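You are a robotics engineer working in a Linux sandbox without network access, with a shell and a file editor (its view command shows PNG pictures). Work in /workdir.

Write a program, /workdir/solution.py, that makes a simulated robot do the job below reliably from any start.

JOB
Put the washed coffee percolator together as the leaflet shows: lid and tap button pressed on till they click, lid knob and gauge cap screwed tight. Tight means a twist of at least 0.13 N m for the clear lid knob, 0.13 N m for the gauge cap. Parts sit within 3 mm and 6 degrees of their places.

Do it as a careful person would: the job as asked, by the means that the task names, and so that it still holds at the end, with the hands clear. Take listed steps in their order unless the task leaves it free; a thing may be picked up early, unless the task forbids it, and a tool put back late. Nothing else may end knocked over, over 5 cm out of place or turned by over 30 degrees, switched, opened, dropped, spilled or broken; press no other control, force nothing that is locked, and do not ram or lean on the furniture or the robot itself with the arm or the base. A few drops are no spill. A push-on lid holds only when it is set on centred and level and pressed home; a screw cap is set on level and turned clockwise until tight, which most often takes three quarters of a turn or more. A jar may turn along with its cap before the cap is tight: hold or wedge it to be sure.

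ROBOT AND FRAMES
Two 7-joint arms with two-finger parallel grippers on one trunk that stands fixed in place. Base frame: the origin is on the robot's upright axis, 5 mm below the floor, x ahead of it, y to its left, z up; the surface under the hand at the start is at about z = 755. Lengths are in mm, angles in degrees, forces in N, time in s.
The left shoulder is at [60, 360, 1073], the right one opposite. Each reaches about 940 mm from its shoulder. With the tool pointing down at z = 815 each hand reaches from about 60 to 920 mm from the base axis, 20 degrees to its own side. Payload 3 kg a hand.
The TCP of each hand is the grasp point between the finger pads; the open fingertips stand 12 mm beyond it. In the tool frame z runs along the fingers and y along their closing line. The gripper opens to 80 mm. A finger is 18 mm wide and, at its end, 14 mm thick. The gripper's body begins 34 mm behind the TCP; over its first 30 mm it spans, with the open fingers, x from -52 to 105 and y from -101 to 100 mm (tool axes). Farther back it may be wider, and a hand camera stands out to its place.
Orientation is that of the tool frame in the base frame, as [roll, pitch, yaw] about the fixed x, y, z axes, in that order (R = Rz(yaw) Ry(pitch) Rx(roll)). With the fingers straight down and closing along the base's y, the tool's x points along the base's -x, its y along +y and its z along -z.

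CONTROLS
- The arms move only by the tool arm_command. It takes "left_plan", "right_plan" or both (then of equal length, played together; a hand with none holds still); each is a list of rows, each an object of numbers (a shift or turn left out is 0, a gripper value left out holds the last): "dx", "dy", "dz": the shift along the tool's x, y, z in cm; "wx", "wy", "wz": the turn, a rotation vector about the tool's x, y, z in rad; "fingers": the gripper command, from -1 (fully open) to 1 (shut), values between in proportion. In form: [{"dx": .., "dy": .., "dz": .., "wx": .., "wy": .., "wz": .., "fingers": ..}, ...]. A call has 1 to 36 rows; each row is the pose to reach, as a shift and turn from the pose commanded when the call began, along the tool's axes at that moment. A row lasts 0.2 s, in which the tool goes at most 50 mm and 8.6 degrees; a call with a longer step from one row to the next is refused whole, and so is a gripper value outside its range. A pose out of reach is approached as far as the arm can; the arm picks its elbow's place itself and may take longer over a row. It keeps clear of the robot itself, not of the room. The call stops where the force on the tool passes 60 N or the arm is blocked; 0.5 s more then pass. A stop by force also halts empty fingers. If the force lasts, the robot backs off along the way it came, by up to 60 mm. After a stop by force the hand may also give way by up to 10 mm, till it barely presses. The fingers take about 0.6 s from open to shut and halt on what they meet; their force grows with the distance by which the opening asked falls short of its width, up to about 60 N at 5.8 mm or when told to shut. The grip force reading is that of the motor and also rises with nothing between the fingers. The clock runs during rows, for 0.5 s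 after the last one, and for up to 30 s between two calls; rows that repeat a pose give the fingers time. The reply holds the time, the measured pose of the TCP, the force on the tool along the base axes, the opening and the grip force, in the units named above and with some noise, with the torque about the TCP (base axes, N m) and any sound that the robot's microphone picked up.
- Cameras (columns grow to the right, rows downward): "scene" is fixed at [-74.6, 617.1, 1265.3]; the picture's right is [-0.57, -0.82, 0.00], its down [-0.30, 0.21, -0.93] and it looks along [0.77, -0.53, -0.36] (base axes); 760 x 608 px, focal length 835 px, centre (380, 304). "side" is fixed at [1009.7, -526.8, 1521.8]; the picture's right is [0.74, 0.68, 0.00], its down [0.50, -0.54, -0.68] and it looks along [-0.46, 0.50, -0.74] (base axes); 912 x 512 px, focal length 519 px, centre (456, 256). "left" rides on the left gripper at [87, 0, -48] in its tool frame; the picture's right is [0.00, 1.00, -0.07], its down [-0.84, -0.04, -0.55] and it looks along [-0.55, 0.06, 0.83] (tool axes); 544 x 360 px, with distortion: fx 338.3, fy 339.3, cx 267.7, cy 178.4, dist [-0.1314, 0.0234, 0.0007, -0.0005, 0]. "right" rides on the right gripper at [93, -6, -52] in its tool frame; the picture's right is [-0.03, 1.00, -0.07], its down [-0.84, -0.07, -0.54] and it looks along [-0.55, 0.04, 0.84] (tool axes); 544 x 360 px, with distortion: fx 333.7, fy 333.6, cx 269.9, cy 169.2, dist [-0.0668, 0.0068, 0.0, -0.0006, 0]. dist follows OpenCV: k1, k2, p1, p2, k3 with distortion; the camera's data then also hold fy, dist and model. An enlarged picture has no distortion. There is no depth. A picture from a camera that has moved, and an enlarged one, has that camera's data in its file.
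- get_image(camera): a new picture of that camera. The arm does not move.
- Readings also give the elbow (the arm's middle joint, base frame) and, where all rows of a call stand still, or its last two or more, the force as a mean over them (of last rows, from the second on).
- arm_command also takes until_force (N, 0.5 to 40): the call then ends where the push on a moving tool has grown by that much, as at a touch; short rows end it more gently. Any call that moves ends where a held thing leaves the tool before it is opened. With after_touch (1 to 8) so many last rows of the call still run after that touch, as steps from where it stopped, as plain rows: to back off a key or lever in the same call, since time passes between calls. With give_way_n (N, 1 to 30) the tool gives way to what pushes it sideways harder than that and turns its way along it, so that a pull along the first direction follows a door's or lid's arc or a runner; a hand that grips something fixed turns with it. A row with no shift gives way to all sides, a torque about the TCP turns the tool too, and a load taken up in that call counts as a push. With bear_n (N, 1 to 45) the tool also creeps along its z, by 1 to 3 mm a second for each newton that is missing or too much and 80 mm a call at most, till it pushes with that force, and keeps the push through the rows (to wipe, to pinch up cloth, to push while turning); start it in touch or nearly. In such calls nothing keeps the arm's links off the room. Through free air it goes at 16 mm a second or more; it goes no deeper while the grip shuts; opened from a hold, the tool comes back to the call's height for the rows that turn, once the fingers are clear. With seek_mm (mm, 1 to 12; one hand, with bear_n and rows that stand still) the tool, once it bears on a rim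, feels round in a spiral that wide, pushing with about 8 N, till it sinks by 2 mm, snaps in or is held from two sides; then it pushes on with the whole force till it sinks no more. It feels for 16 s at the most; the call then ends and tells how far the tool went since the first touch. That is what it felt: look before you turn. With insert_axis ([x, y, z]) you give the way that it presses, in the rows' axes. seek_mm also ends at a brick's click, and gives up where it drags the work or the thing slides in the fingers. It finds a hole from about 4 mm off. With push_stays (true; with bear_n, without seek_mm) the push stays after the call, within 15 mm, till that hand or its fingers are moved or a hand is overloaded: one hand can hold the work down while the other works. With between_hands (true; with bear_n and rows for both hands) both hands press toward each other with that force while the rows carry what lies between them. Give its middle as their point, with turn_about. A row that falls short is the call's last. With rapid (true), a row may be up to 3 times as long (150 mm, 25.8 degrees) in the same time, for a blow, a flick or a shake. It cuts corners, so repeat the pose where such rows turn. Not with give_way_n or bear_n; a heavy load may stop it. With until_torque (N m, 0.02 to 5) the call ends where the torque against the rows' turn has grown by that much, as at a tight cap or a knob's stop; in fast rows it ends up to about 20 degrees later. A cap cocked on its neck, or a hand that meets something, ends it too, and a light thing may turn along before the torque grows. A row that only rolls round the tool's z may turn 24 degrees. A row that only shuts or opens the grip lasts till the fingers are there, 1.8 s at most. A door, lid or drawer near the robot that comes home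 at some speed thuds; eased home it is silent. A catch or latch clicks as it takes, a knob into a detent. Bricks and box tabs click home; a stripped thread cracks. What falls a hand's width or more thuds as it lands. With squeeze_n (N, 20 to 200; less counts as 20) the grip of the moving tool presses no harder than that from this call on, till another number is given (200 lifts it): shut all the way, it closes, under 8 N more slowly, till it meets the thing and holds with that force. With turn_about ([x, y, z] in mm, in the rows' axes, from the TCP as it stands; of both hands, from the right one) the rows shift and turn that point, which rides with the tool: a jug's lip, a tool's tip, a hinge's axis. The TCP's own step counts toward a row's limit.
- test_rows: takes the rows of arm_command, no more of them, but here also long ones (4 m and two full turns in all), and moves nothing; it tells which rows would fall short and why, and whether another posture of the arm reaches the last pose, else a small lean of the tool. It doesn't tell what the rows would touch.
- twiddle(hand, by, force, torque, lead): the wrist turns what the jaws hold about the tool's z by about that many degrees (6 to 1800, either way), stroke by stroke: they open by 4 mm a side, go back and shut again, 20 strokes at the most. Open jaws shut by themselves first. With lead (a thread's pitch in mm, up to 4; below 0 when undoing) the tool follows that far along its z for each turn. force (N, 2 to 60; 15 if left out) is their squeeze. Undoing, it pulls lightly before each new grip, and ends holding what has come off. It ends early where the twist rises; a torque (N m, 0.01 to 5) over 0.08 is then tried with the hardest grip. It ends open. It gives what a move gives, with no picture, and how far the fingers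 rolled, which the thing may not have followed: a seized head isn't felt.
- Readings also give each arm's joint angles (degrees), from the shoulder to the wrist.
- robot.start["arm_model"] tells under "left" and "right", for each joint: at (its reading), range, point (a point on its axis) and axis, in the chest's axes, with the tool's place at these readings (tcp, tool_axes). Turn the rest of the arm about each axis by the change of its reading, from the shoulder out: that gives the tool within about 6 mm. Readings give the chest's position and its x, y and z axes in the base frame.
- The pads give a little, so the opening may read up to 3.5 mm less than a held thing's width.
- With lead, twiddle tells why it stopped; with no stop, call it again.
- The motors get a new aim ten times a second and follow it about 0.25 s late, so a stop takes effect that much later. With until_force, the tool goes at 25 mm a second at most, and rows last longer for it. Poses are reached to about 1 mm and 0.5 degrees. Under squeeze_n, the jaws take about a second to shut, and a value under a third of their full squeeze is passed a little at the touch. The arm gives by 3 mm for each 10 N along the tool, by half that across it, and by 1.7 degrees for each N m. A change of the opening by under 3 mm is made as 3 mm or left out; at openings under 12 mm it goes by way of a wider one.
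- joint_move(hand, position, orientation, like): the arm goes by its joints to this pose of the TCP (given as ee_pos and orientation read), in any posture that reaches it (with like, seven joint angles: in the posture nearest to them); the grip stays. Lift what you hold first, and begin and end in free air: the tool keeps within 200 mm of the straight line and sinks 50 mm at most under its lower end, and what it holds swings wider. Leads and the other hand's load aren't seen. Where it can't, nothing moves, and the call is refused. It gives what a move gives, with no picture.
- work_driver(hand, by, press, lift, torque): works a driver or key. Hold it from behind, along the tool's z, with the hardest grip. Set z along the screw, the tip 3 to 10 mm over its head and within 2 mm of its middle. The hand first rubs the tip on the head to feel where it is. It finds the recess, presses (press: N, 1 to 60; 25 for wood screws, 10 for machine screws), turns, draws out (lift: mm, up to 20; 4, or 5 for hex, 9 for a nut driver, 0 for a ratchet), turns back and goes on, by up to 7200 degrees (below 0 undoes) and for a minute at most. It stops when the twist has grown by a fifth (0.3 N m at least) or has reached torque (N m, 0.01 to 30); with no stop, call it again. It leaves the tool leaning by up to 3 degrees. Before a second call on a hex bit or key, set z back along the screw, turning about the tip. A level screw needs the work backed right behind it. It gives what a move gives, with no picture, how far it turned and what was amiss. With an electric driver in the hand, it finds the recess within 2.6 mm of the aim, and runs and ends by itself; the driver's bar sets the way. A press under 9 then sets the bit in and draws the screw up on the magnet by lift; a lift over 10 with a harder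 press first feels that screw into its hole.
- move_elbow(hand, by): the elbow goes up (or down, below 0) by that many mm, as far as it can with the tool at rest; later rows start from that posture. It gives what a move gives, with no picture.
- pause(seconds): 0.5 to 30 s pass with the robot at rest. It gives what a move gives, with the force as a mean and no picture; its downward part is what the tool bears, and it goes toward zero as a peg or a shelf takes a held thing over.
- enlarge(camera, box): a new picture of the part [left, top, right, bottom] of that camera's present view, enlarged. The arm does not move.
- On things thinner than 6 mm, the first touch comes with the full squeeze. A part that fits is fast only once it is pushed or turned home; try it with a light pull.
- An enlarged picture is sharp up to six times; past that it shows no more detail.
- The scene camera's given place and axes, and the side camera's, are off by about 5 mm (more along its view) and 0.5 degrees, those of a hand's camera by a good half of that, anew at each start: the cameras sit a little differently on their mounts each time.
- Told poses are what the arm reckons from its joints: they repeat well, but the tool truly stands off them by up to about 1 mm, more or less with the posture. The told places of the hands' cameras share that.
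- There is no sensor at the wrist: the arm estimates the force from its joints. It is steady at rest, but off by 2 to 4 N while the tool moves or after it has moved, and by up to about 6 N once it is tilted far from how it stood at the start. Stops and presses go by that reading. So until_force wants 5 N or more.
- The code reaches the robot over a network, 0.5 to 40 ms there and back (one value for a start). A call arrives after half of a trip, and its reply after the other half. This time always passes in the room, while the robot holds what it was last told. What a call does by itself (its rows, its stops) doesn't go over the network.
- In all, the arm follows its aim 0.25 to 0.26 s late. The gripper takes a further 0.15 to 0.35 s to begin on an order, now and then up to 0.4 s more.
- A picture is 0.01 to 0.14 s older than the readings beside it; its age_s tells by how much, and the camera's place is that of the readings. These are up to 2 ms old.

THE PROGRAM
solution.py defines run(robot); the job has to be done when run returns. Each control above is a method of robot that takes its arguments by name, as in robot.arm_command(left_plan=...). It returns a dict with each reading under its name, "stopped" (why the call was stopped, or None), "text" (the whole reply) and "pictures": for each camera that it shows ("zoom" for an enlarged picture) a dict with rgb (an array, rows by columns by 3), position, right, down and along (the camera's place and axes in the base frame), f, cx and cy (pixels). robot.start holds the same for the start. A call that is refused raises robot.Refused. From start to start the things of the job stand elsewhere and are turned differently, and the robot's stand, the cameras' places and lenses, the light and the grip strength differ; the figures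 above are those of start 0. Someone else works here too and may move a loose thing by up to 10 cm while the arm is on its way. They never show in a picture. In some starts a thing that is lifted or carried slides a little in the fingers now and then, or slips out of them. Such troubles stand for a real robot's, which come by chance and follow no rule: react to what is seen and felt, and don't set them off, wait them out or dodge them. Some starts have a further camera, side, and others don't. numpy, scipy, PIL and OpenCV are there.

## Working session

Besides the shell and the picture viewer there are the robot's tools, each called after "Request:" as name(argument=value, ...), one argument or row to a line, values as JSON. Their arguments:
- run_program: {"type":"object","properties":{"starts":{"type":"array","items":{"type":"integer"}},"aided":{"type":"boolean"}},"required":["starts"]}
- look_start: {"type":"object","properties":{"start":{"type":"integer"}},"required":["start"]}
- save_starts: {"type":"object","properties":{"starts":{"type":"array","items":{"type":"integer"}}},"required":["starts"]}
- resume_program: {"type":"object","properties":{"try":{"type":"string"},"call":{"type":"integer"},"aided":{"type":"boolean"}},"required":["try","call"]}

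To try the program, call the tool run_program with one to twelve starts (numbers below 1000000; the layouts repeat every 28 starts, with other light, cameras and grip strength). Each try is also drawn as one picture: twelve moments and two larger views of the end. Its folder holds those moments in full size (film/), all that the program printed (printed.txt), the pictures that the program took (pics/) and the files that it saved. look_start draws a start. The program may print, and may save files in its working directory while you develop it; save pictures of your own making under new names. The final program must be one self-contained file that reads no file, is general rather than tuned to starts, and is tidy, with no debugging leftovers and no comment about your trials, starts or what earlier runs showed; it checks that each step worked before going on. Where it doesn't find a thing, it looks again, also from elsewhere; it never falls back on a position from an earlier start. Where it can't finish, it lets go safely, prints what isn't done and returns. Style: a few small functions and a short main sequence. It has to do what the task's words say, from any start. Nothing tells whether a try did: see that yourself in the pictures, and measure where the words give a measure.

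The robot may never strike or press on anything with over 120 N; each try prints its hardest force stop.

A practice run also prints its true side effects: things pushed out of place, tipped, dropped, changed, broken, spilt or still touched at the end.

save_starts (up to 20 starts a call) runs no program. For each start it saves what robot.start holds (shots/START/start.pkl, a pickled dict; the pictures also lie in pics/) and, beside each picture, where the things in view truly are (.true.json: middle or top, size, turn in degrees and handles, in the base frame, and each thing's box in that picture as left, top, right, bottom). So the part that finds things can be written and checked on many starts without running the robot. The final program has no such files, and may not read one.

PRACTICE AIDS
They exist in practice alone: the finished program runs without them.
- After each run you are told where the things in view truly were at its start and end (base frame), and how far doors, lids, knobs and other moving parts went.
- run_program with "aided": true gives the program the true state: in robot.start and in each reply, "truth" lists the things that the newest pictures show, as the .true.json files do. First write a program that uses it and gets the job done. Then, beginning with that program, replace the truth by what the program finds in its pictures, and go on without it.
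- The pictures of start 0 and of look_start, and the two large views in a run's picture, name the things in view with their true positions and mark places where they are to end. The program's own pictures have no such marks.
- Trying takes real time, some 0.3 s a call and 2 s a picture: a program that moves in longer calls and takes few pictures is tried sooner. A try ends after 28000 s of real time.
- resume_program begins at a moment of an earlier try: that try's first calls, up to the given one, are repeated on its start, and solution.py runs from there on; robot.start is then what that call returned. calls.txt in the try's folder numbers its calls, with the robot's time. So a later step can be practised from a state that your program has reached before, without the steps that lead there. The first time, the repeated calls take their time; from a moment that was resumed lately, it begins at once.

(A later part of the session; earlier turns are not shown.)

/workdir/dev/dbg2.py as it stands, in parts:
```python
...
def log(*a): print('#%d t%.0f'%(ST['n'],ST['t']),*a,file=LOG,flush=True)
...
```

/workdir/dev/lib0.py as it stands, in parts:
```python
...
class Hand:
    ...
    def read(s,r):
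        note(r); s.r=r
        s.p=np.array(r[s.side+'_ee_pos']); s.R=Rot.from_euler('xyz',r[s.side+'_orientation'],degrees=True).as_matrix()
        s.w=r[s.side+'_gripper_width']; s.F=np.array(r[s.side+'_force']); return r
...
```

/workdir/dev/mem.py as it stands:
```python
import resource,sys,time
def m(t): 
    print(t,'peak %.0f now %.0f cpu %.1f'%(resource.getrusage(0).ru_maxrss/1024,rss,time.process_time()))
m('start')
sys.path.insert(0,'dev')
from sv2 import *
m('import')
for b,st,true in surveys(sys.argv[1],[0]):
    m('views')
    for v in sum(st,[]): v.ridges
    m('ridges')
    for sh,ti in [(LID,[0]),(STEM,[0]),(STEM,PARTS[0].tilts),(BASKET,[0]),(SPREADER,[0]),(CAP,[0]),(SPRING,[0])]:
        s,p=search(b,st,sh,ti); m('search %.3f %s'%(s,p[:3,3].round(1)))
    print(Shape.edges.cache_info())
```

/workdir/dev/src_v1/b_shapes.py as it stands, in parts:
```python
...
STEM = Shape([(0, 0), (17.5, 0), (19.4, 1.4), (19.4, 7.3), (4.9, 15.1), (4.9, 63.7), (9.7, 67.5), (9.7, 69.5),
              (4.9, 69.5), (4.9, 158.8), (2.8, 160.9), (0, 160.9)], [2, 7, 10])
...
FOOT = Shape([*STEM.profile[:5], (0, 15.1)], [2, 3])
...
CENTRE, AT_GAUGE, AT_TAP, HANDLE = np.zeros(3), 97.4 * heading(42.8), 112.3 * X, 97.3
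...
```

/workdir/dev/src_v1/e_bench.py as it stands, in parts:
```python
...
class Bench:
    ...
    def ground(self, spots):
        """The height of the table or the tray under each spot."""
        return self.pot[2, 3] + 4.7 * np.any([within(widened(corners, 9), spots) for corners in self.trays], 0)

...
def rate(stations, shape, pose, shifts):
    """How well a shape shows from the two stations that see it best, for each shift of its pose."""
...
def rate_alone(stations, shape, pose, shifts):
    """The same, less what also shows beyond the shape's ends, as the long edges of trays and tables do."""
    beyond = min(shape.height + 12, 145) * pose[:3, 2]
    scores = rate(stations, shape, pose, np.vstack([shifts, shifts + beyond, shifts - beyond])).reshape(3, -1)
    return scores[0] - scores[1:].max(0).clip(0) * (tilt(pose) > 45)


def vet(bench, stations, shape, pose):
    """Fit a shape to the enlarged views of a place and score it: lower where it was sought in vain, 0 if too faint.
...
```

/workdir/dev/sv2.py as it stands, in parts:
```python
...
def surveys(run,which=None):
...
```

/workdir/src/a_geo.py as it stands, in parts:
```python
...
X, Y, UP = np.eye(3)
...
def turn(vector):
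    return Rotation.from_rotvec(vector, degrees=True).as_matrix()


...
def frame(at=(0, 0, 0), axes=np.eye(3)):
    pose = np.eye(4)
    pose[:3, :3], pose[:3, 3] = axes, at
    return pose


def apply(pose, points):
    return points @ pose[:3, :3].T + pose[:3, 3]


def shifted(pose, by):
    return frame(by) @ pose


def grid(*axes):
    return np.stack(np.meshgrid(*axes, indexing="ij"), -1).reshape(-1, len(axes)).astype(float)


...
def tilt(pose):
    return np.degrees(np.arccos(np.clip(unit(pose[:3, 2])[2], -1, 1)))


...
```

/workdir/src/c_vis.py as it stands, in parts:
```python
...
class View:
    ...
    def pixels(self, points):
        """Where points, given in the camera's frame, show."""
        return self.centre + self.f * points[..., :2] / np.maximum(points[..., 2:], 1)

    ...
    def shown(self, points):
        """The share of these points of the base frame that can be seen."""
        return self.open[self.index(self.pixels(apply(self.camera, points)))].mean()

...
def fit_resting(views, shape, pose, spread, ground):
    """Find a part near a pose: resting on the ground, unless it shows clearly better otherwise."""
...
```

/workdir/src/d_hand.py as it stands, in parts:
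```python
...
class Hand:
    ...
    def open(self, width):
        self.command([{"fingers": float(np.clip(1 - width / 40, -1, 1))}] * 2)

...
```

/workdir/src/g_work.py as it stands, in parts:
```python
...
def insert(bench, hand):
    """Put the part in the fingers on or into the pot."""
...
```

```bash
cd /workdir && grep -v fit_lying runs/070_start202/log.txt | cut -c1-170 | head -40; cat dev/sv2.py; ls runs/070_start202/pics | head -80 | tr '\n' ' '
```

```text
#4 t5  fit find_pot RIM [0.63 0.22] d [ 0.76 -0.86  1.11] at [750.8  99.1 953.7] tilt 0.0 
#30 t40 == pump stem 
#32 t40  fit check_pot RIM [0.81 0.79] d [0.19 0.17 0.  ] at [746.  104.2 953.9] tilt 0.0 
#32 t40  fit check_pot COVER [0.26 0.25] d [ 5.34 -1.2   0.  ] at [751.2 102.8 963.1] tilt 0.0 
#32 t40  pot [746.03 104.21 753.55] S 0.961 face -159.0 true [745.78 104.74] 754.0 -159.0
#58 t59  search LID 0.41 [ 828. -162.  774.] tilt 0 true [827.0, -161.0, 775.0] tilt 0 z[759.0, 791.0] yaw -3.0
#58 t59  search STEM 0.00 [670. 322. 836.] tilt 0 true [732.0, 458.0, 771.0] tilt 95 z[738.0, 804.0] yaw 87.0
#58 t59  search STEM 0.00 [ 939. -193.  769.] tilt 93 true [732.0, 458.0, 771.0] tilt 95 z[738.0, 804.0] yaw 87.0
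#58 t59  search BASKET 0.33 [687. 288. 780.] tilt 0 true [687.0, 288.0, 780.0] tilt 0 z[759.0, 800.0] yaw -83.0
#58 t59  search SPREADER 0.28 [726. 425. 771.] tilt 4 true [725.0, 425.0, 771.0] tilt 5 z[757.0, 784.0] yaw 17.0
#58 t59  search TUBE 0.30 [ 721. -219.  822.] tilt 0 true [720.0, -219.0, 822.0] tilt 0 z[759.0, 886.0] yaw 3.0
#58 t59  search BUTTON 0.54 [ 645. -127.  769.] tilt 0 true [645.0, -127.0, 770.0] tilt 0 z[759.0, 781.0] yaw -169.0
#58 t59  search KNOB 0.25 [ 729. -101.  772.] tilt 0 true [728.0, -100.0, 773.0] tilt 0 z[759.0, 787.0] yaw -19.0
#58 t59  search COLLAR 0.56 [605. 292. 764.] tilt 0 true [604.0, 292.0, 764.0] tilt 0 z[759.0, 768.0] yaw 93.0
#58 t59  search CAP 0.44 [ 655. -212.  772.] tilt 0 true [655.0, -212.0, 772.0] tilt 0 z[759.0, 785.0] yaw -58.0
#58 t59  search SOCKET 0.32 [ 726. -235.  767.] tilt 0 
#58 t59  search SPRING 0.24 [808. 253. 767.] tilt 0 true [807.0, 254.0, 768.0] tilt 0 z[759.0, 778.0] yaw 84.0
#58 t59 !! TROUBLE the pump stem is not to be seen @ ['need'] true [732.0, 458.0, 771.0] tilt 95 z[738.0, 804.0] yaw 87.0
#60 t90 == pump stem again
#62 t90  fit check_pot RIM [0.8  0.79] d [ 0.03 -0.01  0.  ] at [746.1 104.2 953.9] tilt 0.0 
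#62 t90  fit check_pot COVER [0.26 0.25] d [4.59 1.68 0.  ] at [750.6 105.9 963.1] tilt 0.0 
#62 t90  pot [746.06 104.2  753.55] S 0.961 face -159.0 true [745.78 104.74] 754.0 -159.0
#88 t107  search LID 0.42 [ 828. -161.  773.] tilt 0 true [827.0, -161.0, 775.0] tilt 0 z[759.0, 791.0] yaw -3.0
#88 t107  search STEM 0.00 [623.  23. 831.] tilt 0 true [732.0, 458.0, 771.0] tilt 95 z[738.0, 804.0] yaw 87.0
#88 t107  search STEM 0.00 [826.  34. 763.] tilt 97 true [732.0, 458.0, 771.0] tilt 95 z[738.0, 804.0] yaw 87.0
#88 t107  search BASKET 0.30 [687. 287. 779.] tilt 0 true [687.0, 288.0, 780.0] tilt 0 z[759.0, 800.0] yaw -83.0
#88 t107  search SPREADER 0.27 [726. 425. 770.] tilt 5 true [725.0, 425.0, 771.0] tilt 5 z[757.0, 784.0] yaw 17.0
#88 t107  search TUBE 0.25 [ 721. -219.  822.] tilt 0 true [720.0, -219.0, 822.0] tilt 0 z[759.0, 886.0] yaw 3.0
#88 t107  search BUTTON 0.54 [ 645. -127.  769.] tilt 0 true [645.0, -127.0, 770.0] tilt 0 z[759.0, 781.0] yaw -169.0
#88 t107  search KNOB 0.21 [ 729. -101.  772.] tilt 0 true [728.0, -100.0, 773.0] tilt 0 z[759.0, 787.0] yaw -19.0
#88 t107  search COLLAR 0.56 [604. 292. 763.] tilt 0 true [604.0, 292.0, 764.0] tilt 0 z[759.0, 768.0] yaw 93.0
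#88 t107  search CAP 0.43 [ 655. -212.  772.] tilt 0 true [655.0, -212.0, 772.0] tilt 0 z[759.0, 785.0] yaw -58.0
#88 t107  search SPRING 0.20 [808. 254. 767.] tilt 0 true [807.0, 254.0, 768.0] tilt 0 z[759.0, 778.0] yaw 84.0
#88 t107 !! TROUBLE the pump stem is not to be seen @ ['need'] true [732.0, 458.0, 771.0] tilt 95 z[738.0, 804.0] yaw 87.0
"""all surveys of a logged run: yields bench, stations, truth"""
import sys; sys.path.insert(0,'/workdir/dev')
from sv import *
def surveys(run,which=None):
    S=sorted((int(f.split('state')[1][:-4]),f) for f in glob.glob('/workdir/runs/%s/state*.pkl'%run))
    L=open('/workdir/runs/%s/log.txt'%run).read()
    ends=sorted({int(n) for n in re.findall(r'#(\d+) t\d+ +search',L)})
    P=pictures(run); groups=[]; i=0
    while i+5<=len(P):
        if all(norm(np.subtract(P[i]['position'],p['position']))<2 for p in P[i:i+5]): groups.append(P[i:i+5]); i+=4
        i+=1
    for k,n in enumerate(ends):
        if which is not None and k not in which: continue
        f=[f for m,f in S if m<n][-1]; b=load(f.split('runs/')[1]); d=pickle.load(open(f,'rb'))
        b.middle=pickle.load(open(S[0][1],'rb'))['pot'][:3,3]; b.trays=pickle.load(open(S[1][1],'rb'))['trays']
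        for h,(m,bias) in zip(b.hands,d['hands']): h.mount,h.bias=m,bias
        stations=[]
        for j,g in enumerate(groups[4*k:4*k+4]):
            h=b.hands[j//2]; stations.append([View(dict(p,rgb=cv2.imread(p['file'])[...,::-1].copy()),h) for p in g])
            h.pose=stations[-1][0].given@inv(h.camera); h.width=80 if k==0 else 30; h.mask_fingers(*stations[-1])
        for view,cloud in product(sum(stations,[]),b.percolator()+b.backdrop): view.cover(cloud)
        true={m[0]:(np.array(eval(m[1])),float(m[2])) for m in re.findall(r'#%d t\d+ +search (\w+) .*true (\[.*?\]) tilt (\d+)'%n,L)}
        yield b,stations,true
000_left.json 000_left.png 000_right.json 000_right.png 000_scene.json 000_scene.png 000_side.json 000_side.png 003_zoom.json 003_zoom.png 004_zoom.json 004_zoom.png 010_zoom.json 010_zoom.png 012_zoom.json 012_zoom.png 014_zoom.json 014_zoom.png 017_zoom.json 017_zoom.png 019_zoom.json 019_zoom.png 022_zoom.json 022_zoom.png 024_zoom.json 024_zoom.png 027_zoom.json 027_zoom.png 029_zoom.json 029_zoom.png 031_zoom.json 031_zoom.png 034_zoom.json 034_zoom.png 036_zoom.json 036_zoom.png 037_zoom.json 037_zoom.png 038_zoom.json 038_zoom.png 041_zoom.json 041_zoom.png 042_zoom.json 042_zoom.png 043_zoom.json 043_zoom.png 044_zoom.json 044_zoom.png 045_zoom.json 045_zoom.png 048_zoom.json 048_zoom.png 049_zoom.json 049_zoom.png 050_zoom.json 050_zoom.png 051_zoom.json 051_zoom.png 052_zoom.json 052_zoom.png 055_zoom.json 055_zoom.png 056_zoom.json 056_zoom.png 057_zoom.json 057_zoom.png 058_zoom.json 058_zoom.png 059_zoom.json 059_zoom.png 062_zoom.json 062_zoom.png 063_zoom.json 063_zoom.png 064_zoom.json 064_zoom.png 065_zoom.json 065_zoom.png 066_zoom.json 066_zoom.png 
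```

```bash
cd /workdir && cat src/c_*.py src/b_*.py
```

```text
# ------------------------------------------------------------------ seeing

# Gradients and edge maps are kept as whole multiples of this, to save memory.
GRAIN = np.float32(1 / 127)


class View:
    """A hand camera's picture with its colour gradients."""

    def __init__(self, picture, hand):
        self.rgb, self.f, self.hand = picture["rgb"], picture["f"], hand
        self.centre, self.size = np.array([picture["cx"], picture["cy"]]) - .5, np.array(self.rgb.shape[1::-1])
        self.given = camera_pose(picture)
        smooth = cv2.GaussianBlur(22 * np.sqrt(np.float32(self.rgb) + 30), (0, 0), 1)
        gx, gy = (cv2.Sobel(smooth, -1, dx, 1 - dx) / 8 for dx in (1, 0))
        self.gradients = np.int16(np.rint([gx / GRAIN, gy / GRAIN]))
        self.noise = max(.25, np.percentile(np.sqrt((gx ** 2 + gy ** 2).sum(2)), 25))
        self.open = np.pad(np.ones(self.size[::-1] - 6, np.uint8), 3)

    @property
    def camera(self):
        """The transform from the base frame to the camera's."""
        return inv(shifted(self.given @ self.hand.mount, self.hand.bias))

    def pixels(self, points):
        """Where points, given in the camera's frame, show."""
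        return self.centre + self.f * points[..., :2] / np.maximum(points[..., 2:], 1)

    def index(self, pixels):
        return tuple(np.clip(pixels[..., k] + .5, 0, self.size[k] - 1).astype(int) for k in (1, 0))

    def shown(self, points):
        """The share of these points of the base frame that can be seen."""
        return self.open[self.index(self.pixels(apply(self.camera, points)))].mean()

    def cover(self, points):
        """Leave out the part of the picture that a known thing fills."""
        hull = cv2.convexHull(np.int32(self.pixels(apply(self.camera, points)).clip(-9999, 9999)))
        cv2.polylines(cv2.fillConvexPoly(self.open, hull, 0), [hull], True, 0, 7)

    def colours(self, points):
        """The shares of red, green and blue at points of the base frame; zero where they do not show."""
        index = self.index(self.pixels(apply(self.camera, points)))
        rgb = cv2.blur(self.rgb, (3, 3))[index] + 8.
        return rgb / rgb.sum(-1, keepdims=True) * self.open[index][..., None]

    def outline(self, shape, pose, spacing=5):
        """The edge rows of a shape at pose, in the camera's frame, spacing pixels apart."""
        return shape.outline(inv(pose)[:3, 3], spacing / self.f)

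    def trace(self, rows, pose):
        """Pixels and normals of edge rows."""
        pixels = self.pixels(apply(pose, rows[:, :3]))
        along = self.pixels(apply(pose, rows[:, :3] + .1 * rows[:, 3:6])) - pixels
        return pixels, unit(along)[:, ::-1] * [1, -1]

    def strength(self, across, along):
        """How surely, from 0 to 1, there is an edge with these gradients across and along it."""
        aligned = np.clip((across ** 2 - 3 * along ** 2) / (across ** 2 + along ** 2 + 1e-6), 0, 1)
        return aligned * across ** 2 / (across ** 2 + 9 * self.noise ** 2) * np.sqrt(across / (across + 4))

    def edges(self, pixels, normals, lit, reach):
        """Offsets and strengths of the edges met along each normal."""
        steps = np.arange(-reach, reach + .1, .5)
        spots = np.float32(pixels[:, None] + steps[:, None] * normals[:, None])
        gx, gy = (cv2.remap(g, spots, None, cv2.INTER_CUBIC) * GRAIN for g in self.gradients)
        nx, ny = normals.T[:, :, None, None]
        slope = gx * nx + gy * ny
        across, along = norm(slope, axis=2), norm(gx * ny - gy * nx, axis=2)[:, 1:-1]
        before, here, after = across[:, :-2], across[:, 1:-1], across[:, 2:]
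        peak = (here > before) & (here >= after) & (slope.sum(2)[:, 1:-1] * lit[:, None] >= 0)
        offset = steps[1:-1] + peak * .25 * (before - after) / np.minimum(before - 2 * here + after, -1e-6)
        return offset, peak * self.strength(here, along)

    @cached_property
    def ridges(self):
        """For 12 normals, how much more each pixel is an edge than its surroundings are."""
        gx, gy = self.gradients * GRAIN
        slopes = [norm(gx * nx + gy * ny, axis=2) for nx, ny, _ in map(heading, range(0, 180, 15))]
        maps = (self.strength(slopes[k], slopes[k - 6]) / GRAIN for k in range(12))
        return np.int8([np.rint(cv2.GaussianBlur(m, (0, 0), .8) - cv2.GaussianBlur(m, (0, 0), 12)) for m in maps])

    def match(self, rows, pose, shifts):
        """How well edge rows lie on the picture's edges, for each shift of their pose in the base frame."""
        camera = self.camera
        normals = self.trace(rows, camera @ pose)[1]
        row, col = self.index(self.pixels(apply(camera @ pose, rows[:, :3]) + (shifts @ camera[:3, :3].T)[:, None]))
        ridges = self.ridges[np.rint(bearing(normals.T) / 15).astype(int) % 12, row, col] * GRAIN
        return (ridges * self.open[row, col]).mean(1)


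def camera_pose(picture):
    return frame(picture["position"], np.column_stack([picture[k] for k in ("right", "down", "along")]))


def sweep(views, shape, pose, shifts):
    """How well a shape shows in each view, for each shift of its pose."""
    scores = np.zeros((len(views), len(shifts)))
    tiles = shifts[:, :2] // 100 @ [1000, 1]
    for tile in np.unique(tiles):
        group = shifts[tiles == tile]
        there = shifted(pose, group.mean(0))
        for view, score in zip(views, scores):
            if view.shown(group + apply(pose, shape.middle)) or view.shown(apply(there, shape.cloud[::9])):
                rows = view.outline(shape, view.camera @ there, 3)
                score[tiles == tile] = view.match(rows[::len(rows) // 90 + 1], there, group - group.mean(0))
    return scores


def peaks(scores, spots, count, apart=15):
    """The indices of the best spots that lie apart from each other."""
    scores, best = scores.copy(), []
    for _ in range(count):
        best.append(scores.argmax())
        scores[norm(spots - spots[best[-1]], axis=1) < apart] = -9
    return best


def adjust(scene, x, slack):
    """Lay outlines on the pictures' edges, starting up to about slack pixels off.

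    scene(x) lists (view, shape, pose in the camera's frame) for the unknowns x, each expected
    within about 1 of zero. Returns x and, for each entry, the share of its outline that is found.
    """
    count = len(x)
    for step, blur in enumerate(np.geomspace(slack, .7, 9)):
        entries = scene(x)
        if step % 4 == 0:
            outlines = [view.outline(shape, pose) for view, shape, pose in entries]
        nudged = [scene(x + dx) for dx in 1e-3 * np.eye(count)]
        terms = []
        for i, ((view, _, pose), rows) in enumerate(zip(entries, outlines)):
            pixels, normals = view.trace(rows, pose)
            offset, strength = view.edges(pixels, normals, rows[:, 6], round(3 * blur) + 2)
            moved = np.array([view.pixels(apply(other[i][2], rows[:, :3])) for other in nudged])
            shown = view.open[view.index(pixels)]
            terms.append((offset, strength * shown[:, None], 1e3 * ((moved - pixels) * normals).sum(2).T,
                          shown, np.full(len(rows), i)))
        offset, strength, rate, shown, entry = map(np.concatenate, zip(*terms))
        dx = np.zeros(count)
        for _ in range(6):
            pull = strength * np.exp(-.5 * ((offset - (rate @ dx)[:, None]) / blur) ** 2)
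            total = pull.sum(1)
            found = total / (total + .15)
            weighted = rate.T * found / (4 * blur ** 2)
            aim = (pull * offset).sum(1) / (total + 1e-9)
            dx = np.linalg.solve(weighted @ rate + np.eye(count), weighted @ aim - x)
        x = x + dx
    return x, np.bincount(entry, found) / np.maximum(np.bincount(entry, shown), 10)


def fit(views, shape, pose, freedom, about=None):
    """Find a shape near a pose. freedom: the likely shifts and turns, in the frame about."""
    about = frame(apply(pose, shape.middle)) if about is None else about
    basis = np.diag(np.pad(freedom, (0, 6 - len(freedom))))[np.flatnonzero(freedom)]
    cameras, local = [view.camera for view in views], inv(about) @ pose

    def placed(x):
        move = x @ basis
        return about @ frame(move[:3], turn(move[3:])) @ local

    trials = grid(*[np.linspace(-3, 3, 2 * min(int(4 * f), 12) + 1) * f * (f >= .25) for f in freedom[:3]])
    starts = trials @ np.linalg.pinv(basis)[:3]
    scores = sweep(views, shape, pose, trials @ about[:3, :3].T).mean(0) * (1 - .03 * (starts ** 2).sum(1))
    x, found = adjust(lambda x: [(v, shape, c @ placed(x)) for v, c in zip(views, cameras)], starts[scores.argmax()], 4)
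    return placed(x), found


def grounded(shape, pose, ground, slant, swing=0):
    """The pose swung round its base, brought to that slant and set on the ground."""
    axes = between(pose[:3, 2], turn((bearing(pose[:3, 2]) + swing) * UP) @ turn(slant * Y) @ UP) @ pose[:3, :3]
    return frame([*pose[:2, 3], ground - (shape.cloud @ axes[2]).min()], axes)


def fit_lying(views, shape, pose, spread, ground):
    """Find a part that lies with its base on the ground. Its other end is likely to be low, but may be propped up."""
    starts = [grounded(shape, pose, ground, slant, swing)
              for slant, swing in product((95, 91, 84, 74), (0, -3, 3, -7, 7) if spread > 3 else [0])]
    fits = [fit(views, shape, start, [spread, spread, .5, 1.5, 1.5, 2], about=frame(start[:3, 3])) for start in starts]
    tip = shape.cloud[shape.cloud[:, 2] > .9 * shape.height]
    return max(fits, key=lambda fitted: fitted[1].mean() - .003 * abs(apply(fitted[0], tip)[:, 2].min() - ground))


def fit_resting(views, shape, pose, spread, ground):
    """Find a part near a pose: resting on the ground, unless it shows clearly better otherwise."""
    seen, found = fit(views, shape, pose, [spread, spread, 2.5, 4, 4, 4])
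    if lies(pose):
        resting, shown = fit_lying(views, shape, pose, spread, ground)
    else:
        resting, shown = fit(views, shape, grounded(shape, pose, ground, 180 * (tilt(pose) > 90)), [spread, spread, .5])
    return (resting, shown) if shown.mean() > .82 * found.mean() else (seen, found)
# ------------------------------------------------------------------ the percolator

RIM = Shape([(67.9, 208.6), (65.3, 208.6)], [0, 1], {0: 1, 1: -1})
BODY = Shape([(0, 45), (67.9, 45), (67.9, 208.6), (65.3, 208.6), (65.3, 50), (0, 50)], [2])
SOCKET = Shape([(0, 0), (10, 0), (10, 19), (6.3, 19), (6.3, 1), (0, 1)], [1, 2, 3])
GAUGE = Shape([(0, 153.7), (12.5, 153.7), (12.5, 171.3), (9.6, 171.3), (9.6, 178.1), (8.8, 179), (6.5, 177.6),
               (6.5, 155), (0, 155)], [1, 2, 3, 4, 6])
TAP = Shape([(0, 28), (5.5, 28), (11.6, 44), (11.6, 73.7), (6.8, 73.7), (6.8, 82), (5.4, 83.5), (0, 83.5)],
            [1, 3, 4, 5, 6])
STEM = Shape([(0, 0), (17.5, 0), (19.4, 1.4), (19.4, 7.3), (4.9, 15.1), (4.9, 63.7), (9.7, 67.5), (9.7, 69.5),
              (4.9, 69.5), (4.9, 158.8), (2.8, 160.9), (0, 160.9)], [2, 7, 10])
SPRING = Shape([(0, 0), (8.5, 0), (8.5, 18.6), (0, 18.6)], [1, 2])
COLLAR = Shape([(0, 0), (13.5, 0), (13.4, 9.6), (6.5, 9.6), (5.6, 8.6), (5.6, .5), (0, .5)], [1, 2, 3, 4])
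BASKET = Shape([(0, 0), (50.5, .5), (50.5, 41.6), (48, 41.6), (48, 2.8), (8.6, 2.8), (8.6, 42), (5.7, 42),
                (5.7, 3), (0, 3)], [1, 2, 3, 5, 6, 7])
SPREADER = Shape([(0, 0), (52.3, 0), (52.3, 2.8), (10.5, 2.8), (10.5, 17.4), (5.7, 17.4), (5.7, 1), (0, 1)],
                 [1, 2, 3, 4, 5])
LID = Shape([(0, 0), (64.8, 0), (64.8, 7.4), (70.8, 7.4), (70.8, 10.2), (20.1, 11.6), (20.1, 25.3), (14.4, 25.3),
             (14.4, 32.5), (11.6, 33.4), (11.6, 20), (0, 20)], [3, 4, 5, 6, 7, 8, 9])
KNOB = Shape([(0, 0), (17.8, 0), (18.2, 9.3), (15, 9.3), (18.3, 9.3), (18.5, 17.9), (17.6, 21), (15.9, 23.8),
              (12.8, 26.4), (9, 28.2), (0, 29.3)], [1, 2, 3], clear=9.3)
TUBE = Shape([(0, 0), (5.8, 0), (5.8, 131), (4.8, 132), (0, 132)], [1, 2, 3])
CAP = Shape([(0, 0), (13.4, 0), (13.4, 23.3), (13.1, 25.6), (11.7, 27.1), (0, 27.1)], [1, 3, 4])
BUTTON = Shape([(0, 0), (12.6, 0), (12.6, 19.4), (0, 22.3)], [1, 2])
COVER = Shape(LID.profile + [0, 201.4], LID.rings)
FOOT = Shape([*STEM.profile[:5], (0, 15.1)], [2, 3])
GREEN, TINTS = (-.5, 1, -.5), {BUTTON: (5, -5, 0), COLLAR: (5, 0, -5)}

# The pot's frame has its origin on the table and its x axis toward the tap.
CENTRE, AT_GAUGE, AT_TAP, HANDLE = np.zeros(3), 97.4 * heading(42.8), 112.3 * X, 97.3
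POT = [Shape([(76, 0), (76, 50), (68, 50), (68, 208.6), (65, 208.6)], []).cloud,
       *[block((68, 100), (-28, 28), (171, 182)) @ turn(side * UP) for side in (-HANDLE, HANDLE)],
       np.vstack([TAP.cloud + AT_TAP, block((76, 105), (-9, 9), (45, 65))]),
       np.vstack([GAUGE.cloud + AT_GAUGE, SPRING.cloud + .8 * AT_GAUGE + 152 * UP]),
       np.vstack([BUTTON.cloud + share * AT_GAUGE + 51 * UP for share in (.8, 1)])]
LEAFLET = grid([0], range(-230, 231, 10), range(-16, 330, 8))
LEAFLET[:, 0] = .53 * LEAFLET[:, 2].clip(0)
COUNTER = grid([95], range(-700, 701, 12), range(-30, 100, 15))

# grip: the grasp point's height over the part's base, and width: the part's width there. site and mark: where on
# the pot it goes, and what shows that place. mouth, rest and seat: the heights of its base as it meets the pot, when
# it is set on, and when it is home. fastened: whether it is pressed or screwed home. tilts: how it may lie.
Part = namedtuple("Part", "name shape grip width site mark mouth rest seat fastened tilts")
PARTS = [Part("pump stem", STEM, 151, 10, CENTRE, RIM, 209, 45, 45, False, (96, 90, 82, 73)),
         Part("basket spring", SPRING, 16, 17, CENTRE, RIM, 206, 114.5, 114.5, False, (90,)),
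         Part("brass collar", COLLAR, 13, 27, CENTRE, RIM, 206, 134, 134, False, (90,)),
         Part("coffee basket", BASKET, 42, 17, CENTRE, RIM, 206, 144, 144, False, (90,)),
         Part("spreader plate", SPREADER, 17, 21, CENTRE, RIM, 206, 186, 186, False, ()),
         Part("lid", LID, 26.5, 41, CENTRE, RIM, 209, 202.3, 201, True, ()),
         Part("lid knob", KNOB, 15, 37, CENTRE, COVER, 234, 233.6, 226.7, True, (90, 180)),
         Part("gauge tube", TUBE, 126, 12, AT_GAUGE, GAUGE, 179, 68, 60.5, False, (90, 85)),
         Part("gauge cap", CAP, 23, 27, AT_GAUGE, GAUGE, 193, 177.5, 171.3, True, (90, 180)),
         Part("tap button", BUTTON, 18, 25, AT_TAP, TAP, 84, 75.5, 73.7, True, (90, 180))]
```

```bash
cd /workdir && cat > dev/s202.py <<'E'
import sys; sys.path.insert(0,'dev')
from sv2 import *
run=sys.argv[1]
for k,(b,st,true) in enumerate(surveys(run)):
    c,t=true['STEM']; print(c,t,[np.round(x[:,:2]).tolist() for x in b.trays])
    ims=[]
    for s in st[:2]:
        for v in s:
            p=v.pixels(apply(v.camera,c))
            if v.shown(c[None])or(0<p[0]<v.size[0] and 0<p[1]<v.size[1]):
                im=np.uint8(v.rgb[...,::-1]*(.6+.4*v.open[...,None])); cv2.circle(im,tuple(np.int32(p)),4,(0,0,255)); ims.append(cv2.resize(im,(640,424)))
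    while len(ims)%2: ims.append(0*ims[0])
    cv2.imwrite('/tmp/s%d.png'%k,np.vstack([np.hstack(ims[i:i+2]) for i in range(0,len(ims),2)]))
E
OMP_NUM_THREADS=1 python3 dev/s202.py 070_start202; grep -n "search STEM" runs/070_start{174,62,90}/log.txt | cut -c1-170
```

```text
[732. 458. 771.] 95.0 [[[622.0, -293.0], [606.0, -62.0], [933.0, -39.0], [949.0, -270.0]], [[545.0, 191.0], [515.0, 447.0], [835.0, 485.0], [865.0, 229.0]]]
[732. 458. 771.] 95.0 [[[622.0, -293.0], [606.0, -62.0], [933.0, -39.0], [949.0, -270.0]], [[545.0, 191.0], [515.0, 447.0], [835.0, 485.0], [865.0, 229.0]]]
runs/070_start174/log.txt:7:#58 t59  search STEM 0.00 [605. 287. 835.] tilt 2 true [719.0, 400.0, 775.0] tilt 92 z[747.0, 804.0] yaw 128.0
runs/070_start174/log.txt:168:#58 t59  search STEM 0.15 [719. 400. 777.] tilt 92 true [719.0, 400.0, 775.0] tilt 92 z[747.0, 804.0] yaw 128.0
runs/070_start62/log.txt:7:#58 t59  search STEM 0.00 [ 711. -215.  836.] tilt 0 true [717.0, 447.0, 771.0] tilt 95 z[743.0, 799.0] yaw 95.0
runs/070_start62/log.txt:168:#58 t59  search STEM 0.12 [716. 447. 774.] tilt 96 true [717.0, 447.0, 771.0] tilt 95 z[743.0, 799.0] yaw 95.0
runs/070_start90/log.txt:7:#60 t62  search STEM 0.00 [ 646. -207.  836.] tilt 3 true [714.0, 455.0, 771.0] tilt 95 z[742.0, 800.0] yaw 91.0
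runs/070_start90/log.txt:168:#60 t62  search STEM 0.06 [713. 457. 773.] tilt 94 true [714.0, 455.0, 771.0] tilt 95 z[742.0, 800.0] yaw 91.0
```

View /tmp/s0.png

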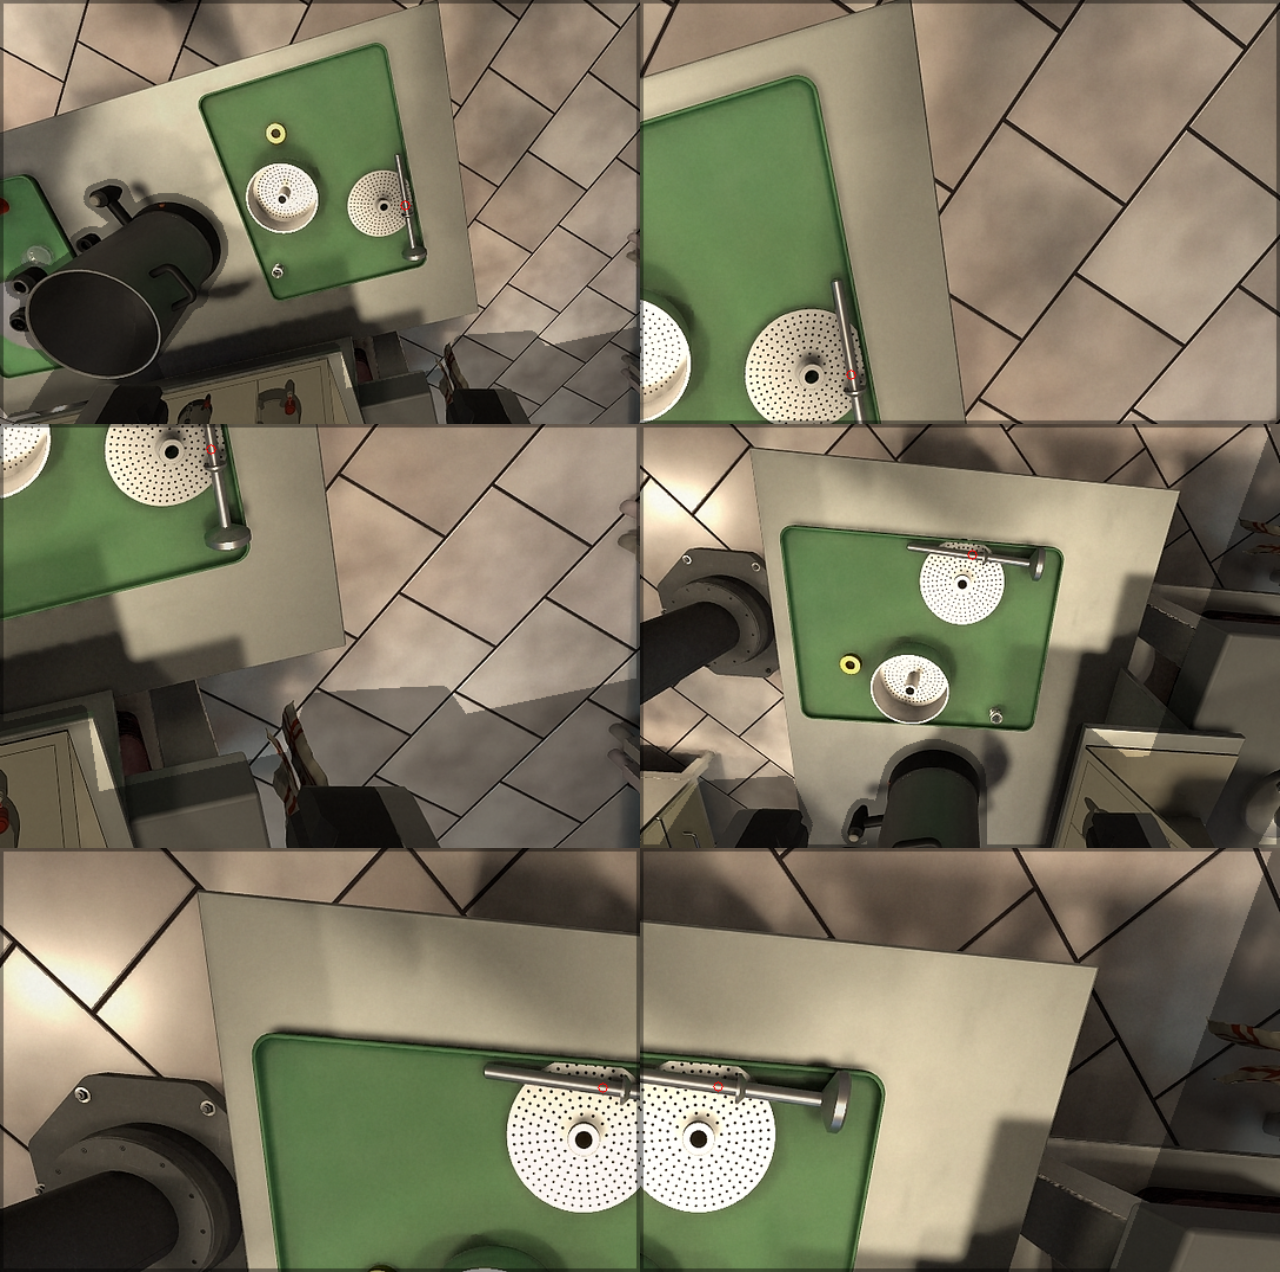

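```bash
cd /workdir && cat > dev/s202.py <<'E'
import sys; sys.path.insert(0,'dev')
from sv2 import *
run=sys.argv[1]
L=open('runs/%s/log.txt'%run).read()
for k,(b,st,true) in enumerate(surveys(run)):
    c,t=true['STEM']; yaw=float(re.findall(r'search STEM.*yaw (\S+)',L)[0])
    best=[]
    for sw in np.arange(0,360,5):
        axes=b.scale*turn(sw*UP)@turn(96*Y)
        pose=frame(-axes@STEM.middle*[1,1,0]-(STEM.cloud@axes[2]).min()*UP,axes)
        spots=c*[1,1,0]+grid(range(-16,17,4),range(-16,17,4),[0]); spots[:,2]=b.ground(spots)
        co=[v[:1] for v in st]
        r=rate(co,STEM,pose,spots); ra=rate_alone(co,STEM,pose,spots); i=r.argmax()
        best.append((r[i],ra[i],ra.max(),sw,shifted(pose,spots[i])))
    for r,ra,ram,sw,p in sorted(best,key=first)[-3:]:
        s,q=vet(b,st,STEM,p)
        shares={view: view.shown(apply(q, STEM.cloud)) for views in st for view in views[1:]}; shares={v:s_ for v,s_ in shares.items() if s_>.2}
        print(k,'rate %.3f alone %.3f %.3f'%(r,ra,ram),sw,apply(p,STEM.middle).round(),'vet %.3f'%s,apply(q,STEM.middle).round(),'tilt %.0f'%tilt(q),'rate %.2f alone %.2f foot %.2f'%(rate(st,STEM,q,CENTRE[None])[0],rate_alone(st,STEM,q,CENTRE[None])[0],rate(st,FOOT,q,CENTRE[None])[0]),fit_resting([*shares],STEM,q,1.5,b.ground(q[:3,3]))[1].round(2))
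E
OMP_NUM_THREADS=1 python3 dev/s202.py 070_start202;OMP_NUM_THREADS=1 python3 dev/s202.py 070_start90; OMP_NUM_THREADS=1 python3 dev/mem.py 070_start202
```

```text
0 rate 0.167 alone 0.154 0.154 190 [732. 470. 771.] vet 0.000 [731. 470. 771.] tilt 95 rate 0.17 alone 0.15 foot 0.04 [0.5 0.2 0.5 0.4]
0 rate 0.204 alone 0.100 0.156 180 [732. 462. 771.] vet 0.000 [733. 462. 772.] tilt 94 rate 0.22 alone 0.07 foot 0.26 [0.5 0.5 0.5 0.5 0.4]
0 rate 0.219 alone 0.024 0.169 185 [732. 466. 771.] vet 0.000 [732. 464. 773.] tilt 94 rate 0.19 alone 0.04 foot 0.12 [0.6 0.5 0.5 0.5 0.1]
1 rate 0.165 alone 0.110 0.122 190 [732. 470. 771.] vet 0.000 [731. 469. 771.] tilt 95 rate 0.16 alone 0.09 foot 0.03 [0.5 0.4 0.5 0.4 0.2]
1 rate 0.184 alone 0.048 0.084 180 [732. 462. 771.] vet 0.000 [732. 460. 771.] tilt 94 rate 0.18 alone 0.01 foot 0.16 [0.5 0.5 0.5 0.6 0.2]
1 rate 0.211 alone 0.144 0.144 185 [732. 458. 771.] vet 0.078 [732. 459. 773.] tilt 93 rate 0.21 alone 0.13 foot 0.25 [0.5 0.6 0.6 0.6 0.2]
0 rate 0.166 alone 0.156 0.156 175 [714. 459. 772.] vet 0.061 [713. 457. 773.] tilt 94 rate 0.17 alone 0.11 foot 0.21 [0.5 0.6 0.6 0.6]
0 rate 0.183 alone 0.078 0.121 180 [714. 459. 772.] vet 0.059 [713. 455. 774.] tilt 94 rate 0.18 alone 0.06 foot 0.23 [0.5 0.6 0.6 0.6]
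0 rate 0.184 alone 0.153 0.153 185 [714. 459. 772.] vet 0.000 [715. 457. 772.] tilt 95 rate 0.19 alone 0.10 foot 0.12 [0.5 0.6 0.6 0.6]
start peak 11 now 11 cpu 0.0
import peak 85 now 85 cpu 0.2
views peak 171 now 156 cpu 0.5
ridges peak 244 now 203 cpu 3.7
search 0.412 [ 827.9 -161.6  758.2] peak 244 now 220 cpu 8.2
search 0.000 [732.8 -98.7 758.3] peak 244 now 221 cpu 10.2
search 0.000 [812.4  80.8 772.9] peak 244 now 227 cpu 84.5
search 0.326 [687.3 288.  759.7] peak 249 now 239 cpu 89.5
search 0.280 [726.  424.2 762.7] peak 252 now 242 cpu 93.9
search 0.437 [ 655.  -211.7  758.6] peak 255 now 246 cpu 97.0
search 0.238 [808.5 253.5 758.3] peak 255 now 247 cpu 98.6
CacheInfo(hits=90362, misses=5018, maxsize=5000, currsize=5000)
```

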